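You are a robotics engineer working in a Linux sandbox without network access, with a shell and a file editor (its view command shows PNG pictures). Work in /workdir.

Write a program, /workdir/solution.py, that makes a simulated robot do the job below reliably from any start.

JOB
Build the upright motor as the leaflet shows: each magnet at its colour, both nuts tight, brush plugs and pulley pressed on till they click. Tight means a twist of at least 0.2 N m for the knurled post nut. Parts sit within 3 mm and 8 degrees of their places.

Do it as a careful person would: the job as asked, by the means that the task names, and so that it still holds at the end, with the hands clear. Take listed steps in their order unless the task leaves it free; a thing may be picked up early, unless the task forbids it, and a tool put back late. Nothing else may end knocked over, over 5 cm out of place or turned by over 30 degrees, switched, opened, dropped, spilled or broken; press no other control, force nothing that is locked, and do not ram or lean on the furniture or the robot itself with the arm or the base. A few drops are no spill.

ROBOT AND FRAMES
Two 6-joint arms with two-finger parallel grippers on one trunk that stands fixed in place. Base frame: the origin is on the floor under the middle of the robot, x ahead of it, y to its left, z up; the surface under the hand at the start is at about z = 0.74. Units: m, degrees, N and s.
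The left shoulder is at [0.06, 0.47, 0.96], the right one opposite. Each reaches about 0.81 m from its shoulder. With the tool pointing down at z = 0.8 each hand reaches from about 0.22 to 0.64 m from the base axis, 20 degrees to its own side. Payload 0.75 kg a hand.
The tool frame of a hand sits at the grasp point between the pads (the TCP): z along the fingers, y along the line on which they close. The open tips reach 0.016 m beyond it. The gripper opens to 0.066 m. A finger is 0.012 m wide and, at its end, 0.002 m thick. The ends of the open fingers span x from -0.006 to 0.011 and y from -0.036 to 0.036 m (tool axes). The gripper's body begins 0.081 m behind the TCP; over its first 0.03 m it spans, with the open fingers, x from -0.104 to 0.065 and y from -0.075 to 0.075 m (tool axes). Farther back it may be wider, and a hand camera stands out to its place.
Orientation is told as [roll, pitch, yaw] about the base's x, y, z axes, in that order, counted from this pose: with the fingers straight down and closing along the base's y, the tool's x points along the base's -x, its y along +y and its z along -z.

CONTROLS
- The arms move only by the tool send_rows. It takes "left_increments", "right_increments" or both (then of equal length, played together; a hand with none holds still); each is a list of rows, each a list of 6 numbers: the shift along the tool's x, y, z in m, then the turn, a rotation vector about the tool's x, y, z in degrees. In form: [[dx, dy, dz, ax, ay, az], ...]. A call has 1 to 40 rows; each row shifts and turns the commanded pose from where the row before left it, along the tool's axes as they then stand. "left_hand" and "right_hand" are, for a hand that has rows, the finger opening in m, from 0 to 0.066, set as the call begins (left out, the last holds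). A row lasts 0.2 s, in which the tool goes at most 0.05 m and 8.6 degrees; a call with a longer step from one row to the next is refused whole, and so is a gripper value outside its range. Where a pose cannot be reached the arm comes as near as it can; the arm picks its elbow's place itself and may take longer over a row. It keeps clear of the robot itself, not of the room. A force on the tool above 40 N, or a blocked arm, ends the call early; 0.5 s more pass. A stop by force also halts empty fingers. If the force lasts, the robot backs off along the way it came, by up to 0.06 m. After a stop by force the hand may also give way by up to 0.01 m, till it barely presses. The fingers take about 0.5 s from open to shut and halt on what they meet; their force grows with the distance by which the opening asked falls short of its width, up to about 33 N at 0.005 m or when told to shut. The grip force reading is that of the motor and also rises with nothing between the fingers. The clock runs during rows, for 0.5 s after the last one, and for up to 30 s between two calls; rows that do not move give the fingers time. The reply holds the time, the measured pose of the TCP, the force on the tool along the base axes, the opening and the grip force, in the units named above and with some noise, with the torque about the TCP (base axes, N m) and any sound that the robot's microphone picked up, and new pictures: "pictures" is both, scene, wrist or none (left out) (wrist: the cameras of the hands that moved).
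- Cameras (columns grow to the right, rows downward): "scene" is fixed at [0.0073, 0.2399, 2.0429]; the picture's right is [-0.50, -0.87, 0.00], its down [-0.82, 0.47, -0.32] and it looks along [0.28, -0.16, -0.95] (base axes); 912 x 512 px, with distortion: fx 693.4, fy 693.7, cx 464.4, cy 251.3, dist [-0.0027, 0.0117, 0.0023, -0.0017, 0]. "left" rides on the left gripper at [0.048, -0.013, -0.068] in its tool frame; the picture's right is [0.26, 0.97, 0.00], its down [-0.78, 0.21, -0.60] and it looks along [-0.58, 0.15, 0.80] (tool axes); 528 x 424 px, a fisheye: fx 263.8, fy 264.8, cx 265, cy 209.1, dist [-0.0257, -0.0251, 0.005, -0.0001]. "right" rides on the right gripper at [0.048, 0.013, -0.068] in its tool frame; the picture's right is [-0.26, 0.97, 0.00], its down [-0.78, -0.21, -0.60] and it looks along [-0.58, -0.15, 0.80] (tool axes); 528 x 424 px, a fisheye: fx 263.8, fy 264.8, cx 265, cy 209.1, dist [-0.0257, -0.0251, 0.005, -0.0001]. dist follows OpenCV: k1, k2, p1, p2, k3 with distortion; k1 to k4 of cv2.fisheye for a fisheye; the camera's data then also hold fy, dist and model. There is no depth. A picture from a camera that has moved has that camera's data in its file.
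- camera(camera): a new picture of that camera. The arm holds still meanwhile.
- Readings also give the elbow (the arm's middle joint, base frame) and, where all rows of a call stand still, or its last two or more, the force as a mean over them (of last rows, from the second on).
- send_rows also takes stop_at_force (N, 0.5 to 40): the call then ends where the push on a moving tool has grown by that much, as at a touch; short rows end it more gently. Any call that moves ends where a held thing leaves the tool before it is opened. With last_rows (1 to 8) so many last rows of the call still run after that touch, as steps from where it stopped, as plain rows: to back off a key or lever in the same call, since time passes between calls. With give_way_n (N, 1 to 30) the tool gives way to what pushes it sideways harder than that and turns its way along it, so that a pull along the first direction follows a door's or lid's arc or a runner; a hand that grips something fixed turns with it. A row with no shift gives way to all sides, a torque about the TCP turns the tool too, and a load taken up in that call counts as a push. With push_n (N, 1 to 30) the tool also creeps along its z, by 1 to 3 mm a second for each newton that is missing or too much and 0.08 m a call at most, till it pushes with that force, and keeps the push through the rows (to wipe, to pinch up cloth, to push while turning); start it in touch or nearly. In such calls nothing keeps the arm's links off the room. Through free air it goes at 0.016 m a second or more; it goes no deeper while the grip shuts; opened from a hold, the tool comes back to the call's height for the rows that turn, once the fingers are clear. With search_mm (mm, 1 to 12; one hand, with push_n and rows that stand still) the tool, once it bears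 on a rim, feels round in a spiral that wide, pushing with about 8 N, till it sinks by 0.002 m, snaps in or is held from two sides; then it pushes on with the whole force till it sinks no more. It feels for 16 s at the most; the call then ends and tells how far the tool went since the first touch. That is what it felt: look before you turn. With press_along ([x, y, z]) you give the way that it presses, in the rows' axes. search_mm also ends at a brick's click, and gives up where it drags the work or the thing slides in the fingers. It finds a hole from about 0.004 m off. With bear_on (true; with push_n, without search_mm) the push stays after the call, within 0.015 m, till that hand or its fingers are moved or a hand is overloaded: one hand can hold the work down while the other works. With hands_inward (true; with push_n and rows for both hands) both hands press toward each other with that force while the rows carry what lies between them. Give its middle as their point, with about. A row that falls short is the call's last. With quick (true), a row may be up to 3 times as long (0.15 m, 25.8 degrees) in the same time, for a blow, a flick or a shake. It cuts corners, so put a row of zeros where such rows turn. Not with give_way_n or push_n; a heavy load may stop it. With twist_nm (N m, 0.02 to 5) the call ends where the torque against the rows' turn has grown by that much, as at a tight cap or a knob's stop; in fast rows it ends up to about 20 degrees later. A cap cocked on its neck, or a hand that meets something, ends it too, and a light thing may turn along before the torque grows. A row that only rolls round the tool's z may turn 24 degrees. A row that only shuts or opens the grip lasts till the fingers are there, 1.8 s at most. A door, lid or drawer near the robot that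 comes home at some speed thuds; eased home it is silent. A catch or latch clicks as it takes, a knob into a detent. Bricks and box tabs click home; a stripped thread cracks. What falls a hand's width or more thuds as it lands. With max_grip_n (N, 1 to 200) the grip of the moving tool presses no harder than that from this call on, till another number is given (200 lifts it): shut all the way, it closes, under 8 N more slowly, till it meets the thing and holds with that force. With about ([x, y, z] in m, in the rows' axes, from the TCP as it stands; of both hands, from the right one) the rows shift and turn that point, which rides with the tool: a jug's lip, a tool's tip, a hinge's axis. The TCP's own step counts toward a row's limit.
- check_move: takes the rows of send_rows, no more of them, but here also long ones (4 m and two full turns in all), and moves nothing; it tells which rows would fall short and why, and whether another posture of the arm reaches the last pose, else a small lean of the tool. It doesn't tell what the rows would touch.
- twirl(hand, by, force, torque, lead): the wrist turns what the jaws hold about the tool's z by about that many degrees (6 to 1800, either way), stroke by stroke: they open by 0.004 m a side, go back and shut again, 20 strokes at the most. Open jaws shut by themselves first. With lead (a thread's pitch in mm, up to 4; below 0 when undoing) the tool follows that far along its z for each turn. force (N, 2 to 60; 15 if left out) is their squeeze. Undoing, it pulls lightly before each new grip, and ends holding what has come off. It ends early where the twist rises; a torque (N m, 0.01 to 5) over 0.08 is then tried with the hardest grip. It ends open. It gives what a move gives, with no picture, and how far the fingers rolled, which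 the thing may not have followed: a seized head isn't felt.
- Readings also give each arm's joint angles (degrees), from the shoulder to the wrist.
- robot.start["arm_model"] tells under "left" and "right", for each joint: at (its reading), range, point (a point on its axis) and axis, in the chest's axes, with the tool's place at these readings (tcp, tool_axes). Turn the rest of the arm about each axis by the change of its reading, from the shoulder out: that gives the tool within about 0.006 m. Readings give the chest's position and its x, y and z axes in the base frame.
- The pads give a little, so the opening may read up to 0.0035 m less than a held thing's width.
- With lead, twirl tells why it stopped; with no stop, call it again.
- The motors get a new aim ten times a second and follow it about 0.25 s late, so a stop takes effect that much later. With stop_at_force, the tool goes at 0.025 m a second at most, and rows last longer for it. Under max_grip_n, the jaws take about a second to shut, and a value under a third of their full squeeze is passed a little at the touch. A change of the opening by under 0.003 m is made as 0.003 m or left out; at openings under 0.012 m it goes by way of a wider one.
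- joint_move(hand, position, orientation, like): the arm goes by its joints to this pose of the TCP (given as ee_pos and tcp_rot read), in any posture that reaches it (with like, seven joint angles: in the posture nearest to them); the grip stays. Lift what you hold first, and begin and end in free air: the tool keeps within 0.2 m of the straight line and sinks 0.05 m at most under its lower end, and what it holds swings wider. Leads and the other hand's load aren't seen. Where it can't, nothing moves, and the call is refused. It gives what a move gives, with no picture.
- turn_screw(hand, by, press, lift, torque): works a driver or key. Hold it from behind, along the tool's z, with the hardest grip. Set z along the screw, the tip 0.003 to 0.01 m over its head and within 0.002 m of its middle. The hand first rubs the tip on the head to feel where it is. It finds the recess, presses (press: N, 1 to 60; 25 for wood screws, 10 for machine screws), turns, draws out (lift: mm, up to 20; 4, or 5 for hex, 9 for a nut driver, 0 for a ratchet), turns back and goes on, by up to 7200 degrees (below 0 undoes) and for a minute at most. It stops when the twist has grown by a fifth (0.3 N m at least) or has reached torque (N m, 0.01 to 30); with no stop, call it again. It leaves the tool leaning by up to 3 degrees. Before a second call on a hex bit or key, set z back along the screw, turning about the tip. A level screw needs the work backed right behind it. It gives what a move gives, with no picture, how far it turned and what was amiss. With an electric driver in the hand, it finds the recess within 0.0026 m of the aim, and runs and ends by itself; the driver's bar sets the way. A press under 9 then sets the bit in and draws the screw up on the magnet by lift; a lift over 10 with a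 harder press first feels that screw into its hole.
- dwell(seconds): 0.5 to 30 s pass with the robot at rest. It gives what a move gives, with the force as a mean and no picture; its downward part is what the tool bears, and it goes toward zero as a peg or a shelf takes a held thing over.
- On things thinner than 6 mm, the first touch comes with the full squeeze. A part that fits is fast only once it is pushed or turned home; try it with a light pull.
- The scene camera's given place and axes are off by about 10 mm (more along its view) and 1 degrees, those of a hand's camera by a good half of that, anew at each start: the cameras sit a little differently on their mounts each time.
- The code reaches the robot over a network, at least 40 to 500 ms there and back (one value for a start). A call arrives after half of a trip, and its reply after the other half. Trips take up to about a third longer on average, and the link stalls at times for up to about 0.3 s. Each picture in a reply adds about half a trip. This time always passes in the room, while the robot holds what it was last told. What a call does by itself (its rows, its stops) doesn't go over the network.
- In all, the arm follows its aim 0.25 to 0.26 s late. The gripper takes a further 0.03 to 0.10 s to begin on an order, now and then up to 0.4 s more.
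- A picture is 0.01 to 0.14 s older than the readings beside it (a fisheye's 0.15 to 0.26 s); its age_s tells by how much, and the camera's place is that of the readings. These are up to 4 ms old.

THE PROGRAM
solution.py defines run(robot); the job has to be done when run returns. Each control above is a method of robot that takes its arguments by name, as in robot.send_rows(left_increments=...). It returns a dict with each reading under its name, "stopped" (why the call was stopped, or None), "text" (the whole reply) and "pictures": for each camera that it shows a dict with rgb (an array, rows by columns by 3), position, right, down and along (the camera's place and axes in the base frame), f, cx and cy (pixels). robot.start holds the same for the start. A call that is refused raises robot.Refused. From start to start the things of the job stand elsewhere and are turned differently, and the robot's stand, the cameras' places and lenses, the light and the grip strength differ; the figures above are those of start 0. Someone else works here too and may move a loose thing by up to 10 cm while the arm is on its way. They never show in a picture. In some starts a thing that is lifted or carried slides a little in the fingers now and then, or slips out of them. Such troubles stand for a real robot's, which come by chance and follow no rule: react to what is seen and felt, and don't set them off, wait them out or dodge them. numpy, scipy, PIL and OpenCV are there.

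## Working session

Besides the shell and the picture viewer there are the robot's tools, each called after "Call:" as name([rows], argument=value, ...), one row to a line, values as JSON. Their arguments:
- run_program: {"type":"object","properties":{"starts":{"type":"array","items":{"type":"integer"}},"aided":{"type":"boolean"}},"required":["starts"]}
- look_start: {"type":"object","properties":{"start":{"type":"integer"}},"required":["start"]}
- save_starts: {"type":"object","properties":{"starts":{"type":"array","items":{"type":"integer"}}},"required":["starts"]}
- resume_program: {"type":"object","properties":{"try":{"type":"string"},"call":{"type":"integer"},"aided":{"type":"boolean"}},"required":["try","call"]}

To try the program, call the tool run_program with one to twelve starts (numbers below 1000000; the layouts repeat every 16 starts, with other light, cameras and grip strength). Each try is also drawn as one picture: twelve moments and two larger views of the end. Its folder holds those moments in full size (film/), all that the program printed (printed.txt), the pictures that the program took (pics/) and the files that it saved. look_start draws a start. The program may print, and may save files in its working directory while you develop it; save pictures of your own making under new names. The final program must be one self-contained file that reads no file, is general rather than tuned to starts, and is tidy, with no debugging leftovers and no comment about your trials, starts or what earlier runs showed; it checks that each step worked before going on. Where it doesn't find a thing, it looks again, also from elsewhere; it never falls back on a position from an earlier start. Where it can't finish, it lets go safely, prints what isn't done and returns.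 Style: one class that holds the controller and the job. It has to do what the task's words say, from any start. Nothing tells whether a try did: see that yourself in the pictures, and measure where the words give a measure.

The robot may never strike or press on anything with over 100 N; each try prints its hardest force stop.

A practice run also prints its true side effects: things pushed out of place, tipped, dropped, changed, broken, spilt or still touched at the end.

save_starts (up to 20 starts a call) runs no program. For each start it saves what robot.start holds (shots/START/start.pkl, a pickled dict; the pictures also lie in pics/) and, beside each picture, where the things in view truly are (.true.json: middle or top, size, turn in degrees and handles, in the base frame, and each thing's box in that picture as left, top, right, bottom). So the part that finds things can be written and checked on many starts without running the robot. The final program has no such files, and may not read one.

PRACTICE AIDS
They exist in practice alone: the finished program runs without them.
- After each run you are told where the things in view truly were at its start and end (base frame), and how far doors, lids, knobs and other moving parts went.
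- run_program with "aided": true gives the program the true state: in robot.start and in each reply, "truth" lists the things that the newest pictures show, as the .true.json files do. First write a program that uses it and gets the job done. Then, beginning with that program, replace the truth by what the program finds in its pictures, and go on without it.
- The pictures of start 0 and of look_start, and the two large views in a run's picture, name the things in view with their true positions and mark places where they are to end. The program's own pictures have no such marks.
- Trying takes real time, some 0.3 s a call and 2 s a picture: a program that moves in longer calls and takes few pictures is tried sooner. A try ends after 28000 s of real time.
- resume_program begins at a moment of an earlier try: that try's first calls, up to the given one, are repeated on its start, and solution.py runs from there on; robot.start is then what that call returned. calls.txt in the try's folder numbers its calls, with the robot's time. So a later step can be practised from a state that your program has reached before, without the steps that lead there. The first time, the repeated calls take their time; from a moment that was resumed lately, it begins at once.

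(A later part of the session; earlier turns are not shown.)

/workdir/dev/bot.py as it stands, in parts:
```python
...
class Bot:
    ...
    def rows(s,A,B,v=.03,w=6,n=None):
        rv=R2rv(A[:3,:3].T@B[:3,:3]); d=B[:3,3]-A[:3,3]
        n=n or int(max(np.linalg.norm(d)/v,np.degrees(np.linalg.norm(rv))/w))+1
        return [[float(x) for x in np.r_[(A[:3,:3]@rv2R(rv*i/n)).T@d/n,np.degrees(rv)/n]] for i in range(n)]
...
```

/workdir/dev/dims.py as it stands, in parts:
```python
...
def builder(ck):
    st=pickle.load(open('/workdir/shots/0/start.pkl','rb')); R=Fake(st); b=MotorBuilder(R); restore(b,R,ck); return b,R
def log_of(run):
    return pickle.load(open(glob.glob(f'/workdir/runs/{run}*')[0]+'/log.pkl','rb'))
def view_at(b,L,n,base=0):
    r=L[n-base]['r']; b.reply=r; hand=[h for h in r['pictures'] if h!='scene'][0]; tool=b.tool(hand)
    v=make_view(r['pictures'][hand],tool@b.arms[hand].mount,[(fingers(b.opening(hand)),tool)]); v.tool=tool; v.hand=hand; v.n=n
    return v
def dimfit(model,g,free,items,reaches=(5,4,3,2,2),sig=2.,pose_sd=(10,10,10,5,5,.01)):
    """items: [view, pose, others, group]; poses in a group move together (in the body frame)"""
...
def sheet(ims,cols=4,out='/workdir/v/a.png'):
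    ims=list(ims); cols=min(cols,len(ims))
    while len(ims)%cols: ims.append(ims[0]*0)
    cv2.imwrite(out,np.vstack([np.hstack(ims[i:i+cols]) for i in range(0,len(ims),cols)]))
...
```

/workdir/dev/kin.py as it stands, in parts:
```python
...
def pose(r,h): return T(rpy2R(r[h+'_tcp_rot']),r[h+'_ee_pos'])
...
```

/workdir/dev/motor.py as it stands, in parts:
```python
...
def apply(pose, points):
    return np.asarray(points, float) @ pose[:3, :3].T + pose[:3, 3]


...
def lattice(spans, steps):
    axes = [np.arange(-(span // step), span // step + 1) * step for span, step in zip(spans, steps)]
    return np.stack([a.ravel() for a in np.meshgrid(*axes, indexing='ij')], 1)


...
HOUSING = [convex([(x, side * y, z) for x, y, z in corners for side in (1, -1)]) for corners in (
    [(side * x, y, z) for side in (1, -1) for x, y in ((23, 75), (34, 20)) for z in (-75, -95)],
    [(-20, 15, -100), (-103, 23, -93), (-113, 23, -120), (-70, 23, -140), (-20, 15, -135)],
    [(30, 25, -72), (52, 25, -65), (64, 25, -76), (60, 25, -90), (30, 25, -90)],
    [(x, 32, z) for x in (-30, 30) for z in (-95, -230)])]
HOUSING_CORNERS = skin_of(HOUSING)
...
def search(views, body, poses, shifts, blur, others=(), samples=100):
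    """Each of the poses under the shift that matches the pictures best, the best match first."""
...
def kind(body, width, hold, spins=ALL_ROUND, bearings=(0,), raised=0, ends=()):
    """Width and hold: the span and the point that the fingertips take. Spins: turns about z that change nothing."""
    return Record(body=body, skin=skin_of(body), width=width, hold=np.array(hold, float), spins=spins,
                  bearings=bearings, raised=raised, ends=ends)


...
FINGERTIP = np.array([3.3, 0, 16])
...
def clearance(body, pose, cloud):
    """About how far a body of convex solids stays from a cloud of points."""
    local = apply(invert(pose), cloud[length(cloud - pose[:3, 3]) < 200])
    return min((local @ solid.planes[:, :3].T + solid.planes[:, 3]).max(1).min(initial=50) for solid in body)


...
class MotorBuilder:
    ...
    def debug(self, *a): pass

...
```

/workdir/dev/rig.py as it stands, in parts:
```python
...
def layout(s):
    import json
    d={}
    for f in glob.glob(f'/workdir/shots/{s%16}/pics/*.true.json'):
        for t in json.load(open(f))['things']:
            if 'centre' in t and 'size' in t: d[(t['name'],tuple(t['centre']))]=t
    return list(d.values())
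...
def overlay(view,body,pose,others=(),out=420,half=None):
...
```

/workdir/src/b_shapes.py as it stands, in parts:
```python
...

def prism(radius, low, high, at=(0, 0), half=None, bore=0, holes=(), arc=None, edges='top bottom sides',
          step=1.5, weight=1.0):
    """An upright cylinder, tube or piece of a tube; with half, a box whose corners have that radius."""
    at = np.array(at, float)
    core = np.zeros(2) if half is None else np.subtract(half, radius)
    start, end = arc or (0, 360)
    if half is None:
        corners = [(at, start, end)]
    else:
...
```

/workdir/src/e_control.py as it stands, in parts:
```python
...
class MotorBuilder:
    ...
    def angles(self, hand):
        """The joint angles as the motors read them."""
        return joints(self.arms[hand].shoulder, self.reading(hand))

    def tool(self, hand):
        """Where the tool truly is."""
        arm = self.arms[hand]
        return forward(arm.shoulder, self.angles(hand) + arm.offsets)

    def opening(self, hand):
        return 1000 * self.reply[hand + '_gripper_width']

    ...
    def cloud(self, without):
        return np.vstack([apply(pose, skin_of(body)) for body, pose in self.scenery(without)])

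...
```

```bash
cd /workdir && ls -l --time-style=full-iso runs/026_start0/{solution.py,ck_cal.pkl,ck_bridge.pkl,"ck_left nut tight.pkl",log.pkl} | cut -c30-; sed 's/np.float64//g' runs/026_start6/debug.txt | awk '/armature ------/{f=1} /bridge ---/{f=0} f' | cut -c1-130; cat > /tmp/l.py <<'E'
from dims import *
run='026_start6'; h='right'
L=log_of(run); b,R=builder(f'/workdir/runs/{run}/ck_right nut tight.pkl'); a=b.arms[h]; p=b.parts[8]; cloud=b.cloud(p)
for n in range(420,428):
    l=L[n]; b.reply=l['r']; rows=np.array(l['kw'][h+'_increments']); t=b.tool(h)
    print(n,len(rows),(rows[:,:3].sum(0)*1e3).round(1),apply(t,FINGERTIP).round(1),t[:3,2],t[:3,0],'q',b.angles(h).round(),'w',round(b.opening(h),1),l['r'][h+'_wrist_force'],l['r'][h+'_torque'],[round(clearance([s],t,cloud)) for s in HOUSING],round(apply(t,HOUSING_CORNERS)[:,2].min()-b.table))
print(apply(p.pose,[0,0,25]),b.table)
E
./py /tmp/l.py; n=$(grep -A14 'collar ---' runs/026_start6/debug.txt | tail -1 | cut -d' ' -f1); ls runs/026_start6/dbg | awk -F_ '$1>140 && $1<190' | tr '\n' ' '
```

```text
11534 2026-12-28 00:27:27.296795034 +0000 runs/026_start0/ck_bridge.pkl
10119 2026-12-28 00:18:12.955452588 +0000 runs/026_start0/ck_cal.pkl
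11697 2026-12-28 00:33:00.259824870 +0000 runs/026_start0/ck_left nut tight.pkl
79180 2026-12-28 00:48:23.023863791 +0000 runs/026_start0/log.pkl
 3704 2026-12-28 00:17:05.610249449 +0000 runs/026_start0/solution.py
116 # armature ------
116 route armature [('r', (0.1)), ('r', (0.4))]
120 rest sup 0.83 n 268 [-0.4  -0.21 -1.02  0.    0.    0.  ]
123 rest sup 0.78 n 291 [ 0.36  0.5  -0.68 -0.    0.    0.  ]
124 at grasp [-1.07  0.36 -0.83  0.2  -0.29 -0.38]
125 shut 35.0 33.1
127 held sup 0.81 n 328 [-0.28  0.42 -1.27  0.14  0.08 -0.09]
132 held sup 0.83 n 327 [ 0.04  0.02 -0.05 -0.06  0.24  0.26]
132 foot sup 0.80 n 326 [-0.04  2.24 -0.68  0.    0.07  0.17]
137 unsettled [ 1.05 -0.08  1.51  0.03  0.06  0.24]
138 held sup 0.82 n 327 [-0.02  0.01  0.    0.   -0.06  0.  ]
138 foot sup 0.84 n 307 [-0.29 -0.11 -0.01  0.01  0.    0.03]
139 peck 42.17 [0. 0.] [ 0.65  0.68 -2.48] [-0.2, 0.1, 0.7]
140 lower 26 [-0.59 -0.31  0.74] [0.9, -0.6, 1.1]
141 peck 23.17 [0. 0.] [-0.4  -0.4  -5.44] [0.7, -0.5, 0.7]
142 lower 11.4 [-0.31  0.31  3.06] [-2.1, -2.8, 5.4]
145 foot sup 0.84 n 334 [ 0.34 -0.04  0.47  0.01 -0.   -0.08]
145 placed sup 0.79 n 312 [0.01 0.43 0.2  0.09 0.03 0.  ]
145 # [('copper ar', [400.0, 10.0, 804.0], -180.0, 0)]
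145 shaft sup 0.80 n 311 [-0.25  0.1   0.11 -0.12  0.03  0.  ]
checkpoint armature call 145
145 # collar ------
145 route collar [('l', (0.3)), ('l', (2.0))]
150 rest sup 0.88 n 115 [ 1.06 -1.57 -1.03  0.   -0.   -0.  ]
152 rest sup 0.70 n 118 [ 1.42 -0.65 -1.08  0.    0.   -0.  ]
156 unsettled [-0.81 -0.39 -1.84 -0.15 -0.38  0.22]
156 at grasp [-1.27 -0.54 -1.58 -0.14 -0.68  0.19]
157 shut 13.7 33.0
159 held sup 0.33 n 78 [-2.   -2.88  3.24  0.05 13.05 -0.12]
165 unsettled [ 0.1  -1.2  -0.53  0.16  0.02  0.13]
166 held sup 0.42 n 85 [  2.93   2.54  -2.8   -0.85 -12.5   -0.17]
166 foot sup 0.85 n 343 [-1.25 -0.55 -0.63 -0.   -0.03  0.  ]
166 shaft sup 0.75 n 284 [-0.05  0.12 -0.17 -0.1  -0.17  0.  ]
169 held sup 0.45 n 73 [ 0.4   2.68 -3.68 -0.41 -4.14 -0.02]
169 foot sup 0.86 n 343 [-0.06 -0.08  0.15  0.    0.01 -0.04]
169 shaft sup 0.73 n 278 [-0.    0.16 -0.09 -0.15 -0.29  0.  ]
170 peck 112.66 [0. 0.] [ 0.87 -0.87 -2.64] [0.8, -0.8, 4.7]
171 lower 102.5 [ 3.11 -3.23  7.34] [3.0, -5.0, 9.1]
172 peck 99.66 [0. 0.] [ 4.05 -6.23 10.37] [1.2, -1.4, 16.3]
173 peck 99.66 [0. 0.] [ 0.68 -0.79  8.33] [0.4, 0.0, 15.3]
174 peck 99.66 [-0.3  0.3] [-2.39  4.63 -3.19] [1.8, -0.6, 10.3]
175 lower 63.4 [ 4.53 -7.04 18.73] [-0.5, 0.8, 3.9]
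178 foot sup 0.83 n 339 [ 0.28  0.06  0.12  0.01 -0.01 -0.12]
178 placed sup 0.39 n 103 [-3.92 -1.66  2.3  -0.8   0.22  0.  ]
178 # [('white thr', [390.0, 15.0, 810.0], -176.0, 0)]
178 shaft sup 0.73 n 265 [ 0.07  0.19 -0.33  0.33  0.51  0.  ]
checkpoint collar call 178
420 15 [-85.9  29.9  55.9] [408.5 -98.8 785.5] [ 0.09  0.66 -0.75] [0.29 0.7  0.65] q [ 34.  33. 108.  79.  30.  78.] w 66.1 [-0.4, 0.4, 3.0] [0.04, 0.05, 0.03] [50, 49, 50, 50] 55
421 1 [0. 0. 0.] [408.4 -98.9 785.2] [ 0.09  0.66 -0.75] [0.29 0.7  0.65] q [ 34.  33. 108.  79.  30.  78.] w 66.1 [0.4, -0.1, 2.6] [0.0, 0.05, 0.03] [50, 49, 50, 50] 55
422 5 [-22.1   2.9  17.1] [ 403.9 -103.   757.3] [ 0.08  0.65 -0.76] [0.3  0.71 0.64] q [ 34.  36. 109.  83.  29.  73.] w 18.2 [-1.2, -1.1, 1.8] [0.05, 0.03, 0.06] [39, 35, 50, 48] 30
423 1 [0. 0. 0.] [ 403.8 -103.1  757.1] [ 0.07  0.65 -0.76] [0.3  0.71 0.64] q [ 34.  36. 109.  83.  29.  73.] w 18.2 [-2.2, -1.2, 1.4] [0.05, 0.06, 0.05] [39, 35, 50, 48] 30
424 5 [-9.   3.5 10.5] [ 403.4 -104.1  745.2] [ 0.08  0.65 -0.76] [0.31 0.71 0.64] q [ 34.  38. 109.  86.  29.  70.] w 17.9 [-3.9, -4.1, 8.1] [-0.11, 0.0, -0.04] [30, 27, 50, 39] 18
425 18 [-23.4  73.9 -21.1] [ 424.2 -158.2  748.6] [ 0.47  0.55 -0.68] [ 0.88 -0.32  0.35] q [ 36.  34. 125. 161.  26.  72.] w 17.9 [-5.3, -2.9, 5.9] [-0.01, -0.01, 0.01] [28, 50, 43, 48] 14
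426 16 [ -7.6 -48.9  30. ] [ 405.8 -102.9  749.9] [ 0.14  0.68 -0.72] [0.53 0.56 0.64] q [ 34.  37. 112. 101.  28.  71.] w 15.2 [-3.4, -2.6, 3.5] [-0.06, -0.02, -0.04] [26, 24, 50, 35] 15
427 10 [-2.4 -0.9  4.4] [ 403.2 -100.6  746.3] [ 0.08  0.66 -0.75] [0.34 0.68 0.64] q [ 34.  38. 109.  89.  29.  70.] w 14.8 [-5.2, -2.1, 5.8] [-0.02, 0.0, -0.03] [32, 24, 50, 39] 16
[ 406.23 -105.47  745.42] 739.4168452054773
0145_foot.png 0145_placed.png 0145_shaft.png 0150_rest.png 0152_rest.png 0159_held.png 0166_foot.png 0166_held.png 0166_shaft.png 0169_foot.png 0169_held.png 0169_shaft.png 0178_foot.png 0178_placed.png 0178_shaft.png 0180_rest.png 0182_rest.png 0186_held.png 
```

```bash
cd /workdir && ./show 026_start6 0150_rest 0152_rest 0159_held 0169_held 0178_placed 0455_held 0467_held 0519_held
```

```text
(no output)
```

View /workdir/v/a.png

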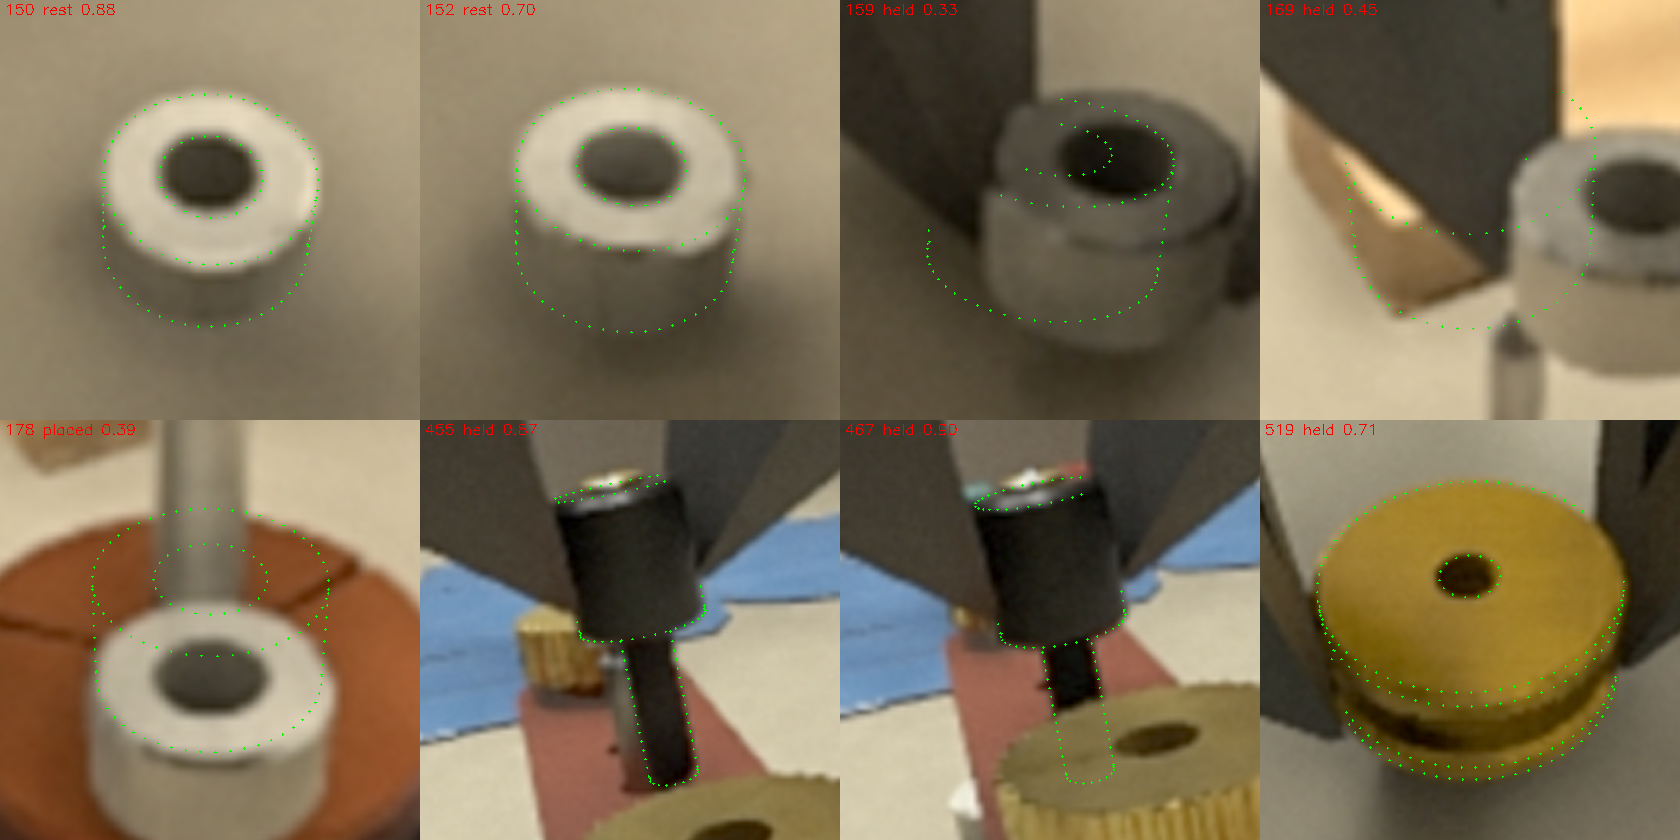

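```bash
cd /workdir && sed -n 30,46p dev/dims.py; cat > /tmp/l.py <<'E'
from dims import *
ims=[]
for run,ck,ns in (('026_start0','cal',(549,551,604,656)),('026_start6','cal',(423,435,512))):
    L=log_of(run); b,R=builder(f'/workdir/runs/{run}/ck_{ck}.pkl')
    ns=[int(l.split()[0]) for l in open(f'runs/{run}/debug.txt') if ' rest ' in l][-6:][1::2]
    for n,p in zip(ns,b.parts[8:11]):
        v=view_at(b,L,n); ims.append(overlay(v,p.kind.body,p.pose,out=400))
cv2.imwrite('v/a.png',np.vstack([np.hstack(ims[:3]),np.hstack(ims[3:6])]))
print([t for t in layout(0) if 'plug' in t['name'] or 'pulley' in t['name'] or 'collar' in t['name'] or 'nut' in t['name']][::2])
E
./py /tmp/l.py | cut -c1-1200
```

```text
            A.append(J);D.append(d);W.append(np.minimum(st,20)/20*E[i,6]*np.minimum(1,sc/1.5))
        A=np.vstack(A);d=np.concatenate(D);w0=np.concatenate(W);x=np.zeros(A.shape[1])
        pr=np.r_[np.full(nf,1/sig**2),np.tile(1/np.square(pose_sd),len(groups))]; b0=np.r_[[g0[k]-g[k] for k in free],np.zeros(6*len(groups))]
        for c in (reach,reach/2,reach/3,reach/4):
            w=w0/(1+((d-A@x)/c)**2); H=A.T@(A*w[:,None])+np.diag(pr); x=np.linalg.solve(H,A.T@(w*d)+pr*b0)
        for a,key in enumerate(free): g[key]+=x[a]
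        for it in items: k=nf+6*groups.index(it[3]); it[1]=it[1]@from_six(x[k:k+6])
    sd=np.sqrt(np.diag(np.linalg.inv(H)))[:nf]*.5
    print('med res',np.median(np.abs(d-A@x)[w0>0]).round(3),{k:f'{g[k]:.2f}±{s:.2f}' for k,s in zip(free,sd)})
def sheet(ims,cols=4,out='/workdir/v/a.png'):
    ims=list(ims); cols=min(cols,len(ims))
    while len(ims)%cols: ims.append(ims[0]*0)
    cv2.imwrite(out,np.vstack([np.hstack(ims[i:i+cols]) for i in range(0,len(ims),cols)]))
def crop(view,centre,half,out=500,gamma=.75):
    c=project(view,np.array(centre,float)); s=out/2/half
    im=cv2.warpAffine(view.lens['rgb'][:,:,::-1],np.array([[-s,0,out/2+s*c[0]],[0,-s,out/2+s*c[1]]]),(out,out),flags=cv2.INTER_CUBIC)
    return (255*(im/255.)**gamma).astype(np.uint8)
[{'name': 'white thrust collar', 'centre': [0.383, -0.1, 0.744], 'size': [0.015, 0.015, 0.008], 'yaw': -161.0, 'tilt': 0, 'foot_top_z': [0.74, 0.748], 'box': [69, 72, 82, 86]}, {'name': 'knurled post nut', 'centre': [0.289, -0.122, 0.746], 'size': [0.025, 0.025, 0.013], 'yaw': 43.0, 'tilt': 0, 'foot_top_z': [0.74, 0.753], 'box': [62, 10, 88, 38]}, {'name': 'black brush plug', 'centre': [0.405, -0.055, 0.746], 'size': [0.013, 0.013, 0.031], 'yaw': 123.0, 'tilt': 90, 'foot_top_z': [0.74, 0.753], 'box': [84, 87, 102, 103]}]
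```

View /workdir/v/a.png

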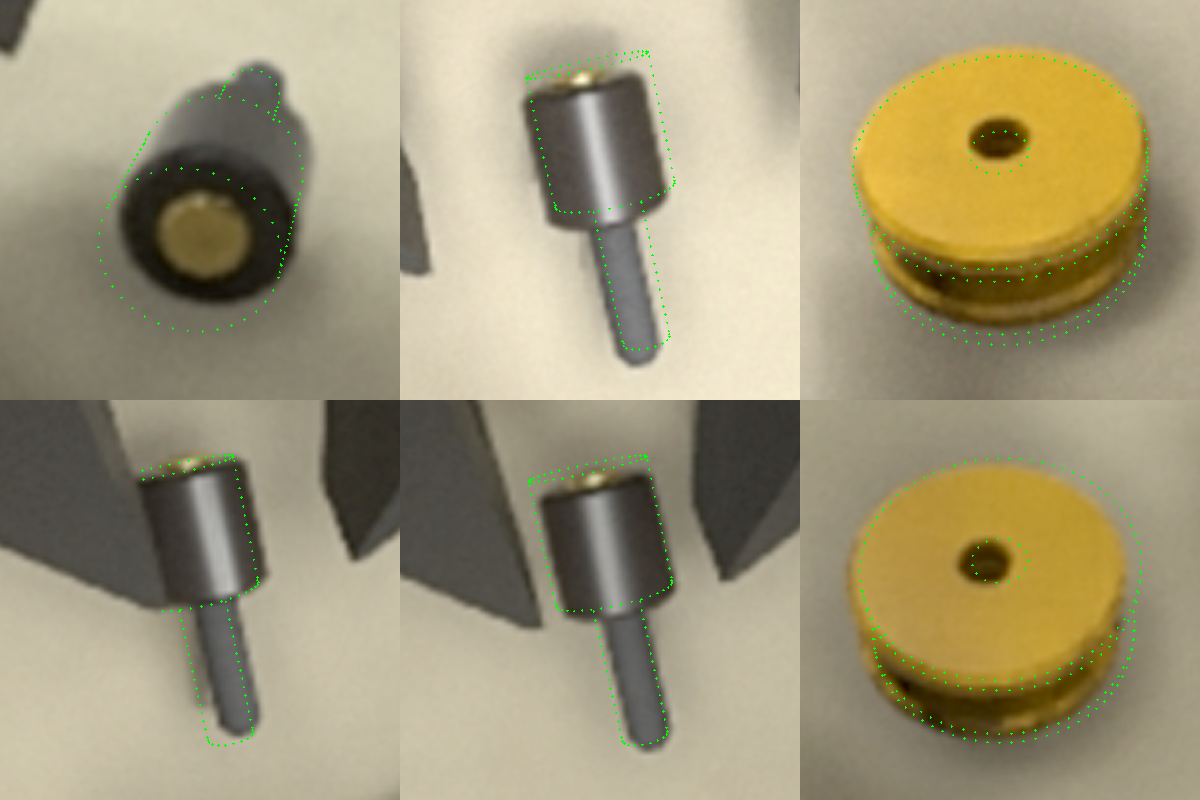

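```bash
cd /workdir && cat > /tmp/l.py <<'E'
from dims import *
def plug(g): return [prism(g['tr'],g['z0'],g['z0']+.01,edges='top',step=.5),prism(g['pr'],2,g['h0'],edges='sides',step=1),prism(g['hr'],g['h0'],g['h1'],step=1),prism(g['cr'],g['h1'],31,edges='top',step=1)]
def pulley(g): return [prism(g['r'],g['a'],g['b'],step=1.2,edges='bottom sides'),prism(11,g['b'],g['c'],edges=''),prism(g['r'],g['c'],g['d'],edges='bottom sides',step=1.2),prism(g['r2'],g['d'],12,bore=g['bore'],edges='top',step=1.2)]
def collar(g): return [prism(g['r'],g['a'],g['b'],bore=g['bore'],step=1)]
def nut(g): return [prism(6,0,g['a'],edges=''),prism(g['r'],g['a'],g['b'],bore=g['bore'],step=1)]
items={k:[] for k in ('plug','pulley','collar','nut')}
for run in ('026_start0','026_start6'):
    L=log_of(run); b,R=builder(f'/workdir/runs/{run}/ck_cal.pkl'); cur=None
    for l in open(f'runs/{run}/debug.txt'):
        if '------' in l: cur=[p for p in b.parts if p.name==l.split('# ')[1].replace(' ------\n','')][0]
        if ' rest ' in l and cur.name.split()[-1] in items:
            v=view_at(b,L,int(l.split()[0])); P=cur.pose.copy(); P[2,3]=b.table+(6.5 if 'plug' in cur.name else 0)
            P=search([v],cur.kind.body,[P],lattice((4,4,0),(.4,.4,1)),1.0)[0]; items[cur.name.split()[-1]].append([v,P,(),len(items[cur.name.split()[-1]])])
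ims=[]
for k,model,g,sd in (('plug',plug,dict(tr=1.2,z0=0,pr=2.4,h0=17,hr=6.5,h1=30,cr=3.4),(.15,5,5,3,.05,.01)),('pulley',pulley,dict(r=14,a=.5,b=2.5,c=9,d=11.3,r2=13.5,bore=2.5),(5,5,.15,.05,.05,.01)),('collar',collar,dict(r=7.5,a=0,b=8,bore=3.6),(5,5,.15,.05,.05,.01)),('nut',nut,dict(r=12.3,a=3,b=13,bore=3.2),(5,5,.15,.05,.05,.01))):
    dimfit(model,g,[x for x in g if x not in('b','a') or k=='nut' and x=='a' or k in('pulley','collar') and x=='a'],items[k],reaches=(4,3,2,2,2),sig=1.,pose_sd=sd)
    ims+=[overlay(v,model(g),P,out=330) for v,P,_,_ in items[k][1::2][:4 if k=='plug' else 2]]
sheet(ims,5)
E
./py /tmp/l.py
```

```text
Traceback (most recent call last):
  File "/tmp/l.py", line 16, in <module>
    dimfit(model,g,[x for x in g if x not in('b','a') or k=='nut' and x=='a' or k in('pulley','collar') and x=='a'],items[k],reaches=(4,3,2,2,2),sig=1.,pose_sd=sd)
    ~~~~~~^^^^^^^^^^^^^^^^^^^^^^^^^^^^^^^^^^^^^^^^^^^^^^^^^^^^^^^^^^^^^^^^^^^^^^^^^^^^^^^^^^^^^^^^^^^^^^^^^^^^^^^^^^^^^^^^^^^^^^^^^^^^^^^^^^^^^^^^^^^^^^^^^^^^^^^^^
  File "/workdir/dev/dims.py", line 20, in dimfit
    eye=apply(invert(M),v.camera[:3,3]); body=model(g); E=outline(body,eye)
                                              ~~~~~^^^
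  File "/tmp/l.py", line 2, in plug
    def plug(g): return [prism(g['tr'],g['z0'],g['z0']+.01,edges='top',step=.5),prism(g['pr'],2,g['h0'],edges='sides',step=1),prism(g['hr'],g['h0'],g['h1'],step=1),prism(g['cr'],g['h1'],31,edges='top',step=1)]
                         ~~~~~^^^^^^^^^^^^^^^^^^^^^^^^^^^^^^^^^^^^^^^^^^^^^^^^^
  File "/workdir/dev/motor.py", line 150, in prism
    skin = np.vstack(rim(0, False))[::max(round(2.5 / step), 1), :3]
           ~~~~~~~~~^^^^^^^^^^^^^^^
ValueError: need at least one array to concatenate
```

View /workdir/v/a.png

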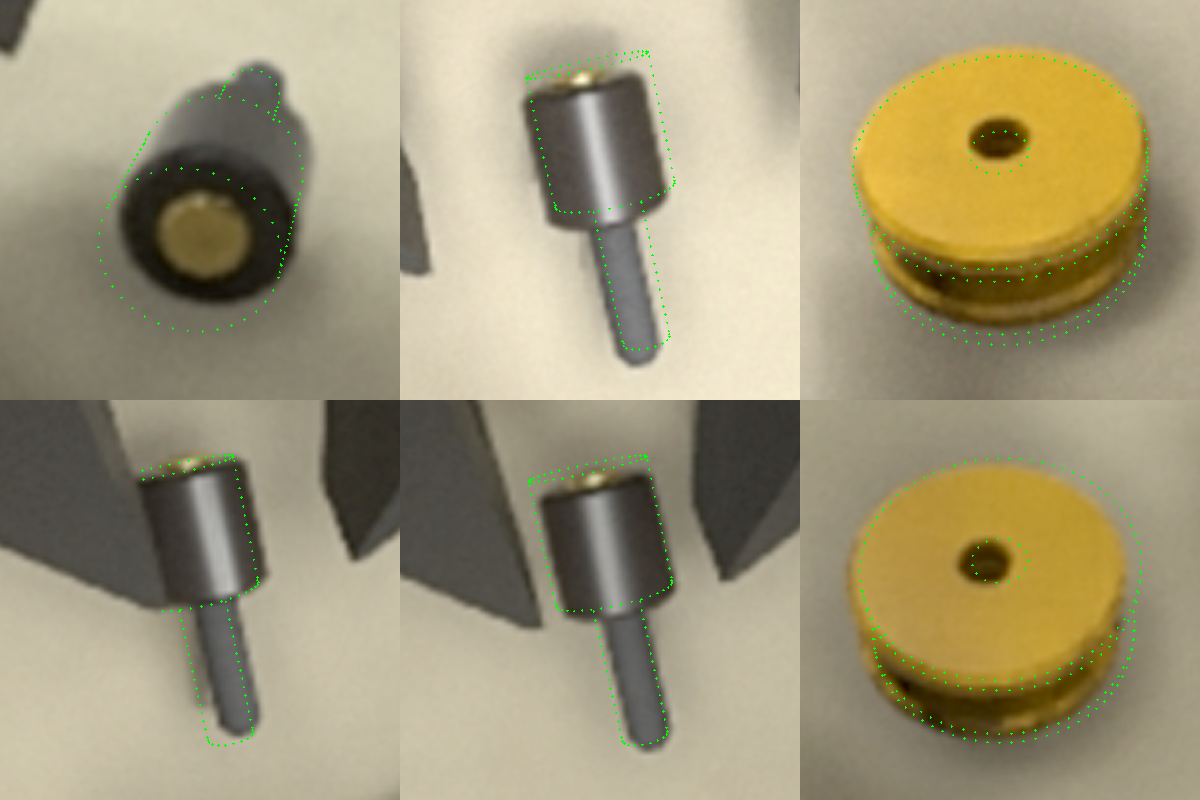

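```bash
cd /workdir; wc -l src/*.py dev/*.py solution.py; cat build
```

```text
   102 src/a_geometry.py
   175 src/b_shapes.py
   197 src/c_vision.py
    75 src/d_parts.py
   352 src/e_control.py
    73 src/f_seeing.py
   195 src/g_handling.py
    20 dev/bot.py
    46 dev/dims.py
    30 dev/fake.py
    37 dev/geofit.py
    66 dev/kin.py
    10 dev/models.py
    31 dev/mont.py
  1169 dev/motor.py
    18 dev/plot.py
    74 dev/rig.py
   183 dev/vis.py
    58 solution.py
  2911 total
#!/bin/bash
cd /workdir; cat src/[a-z]_*.py > dev/motor.py
```

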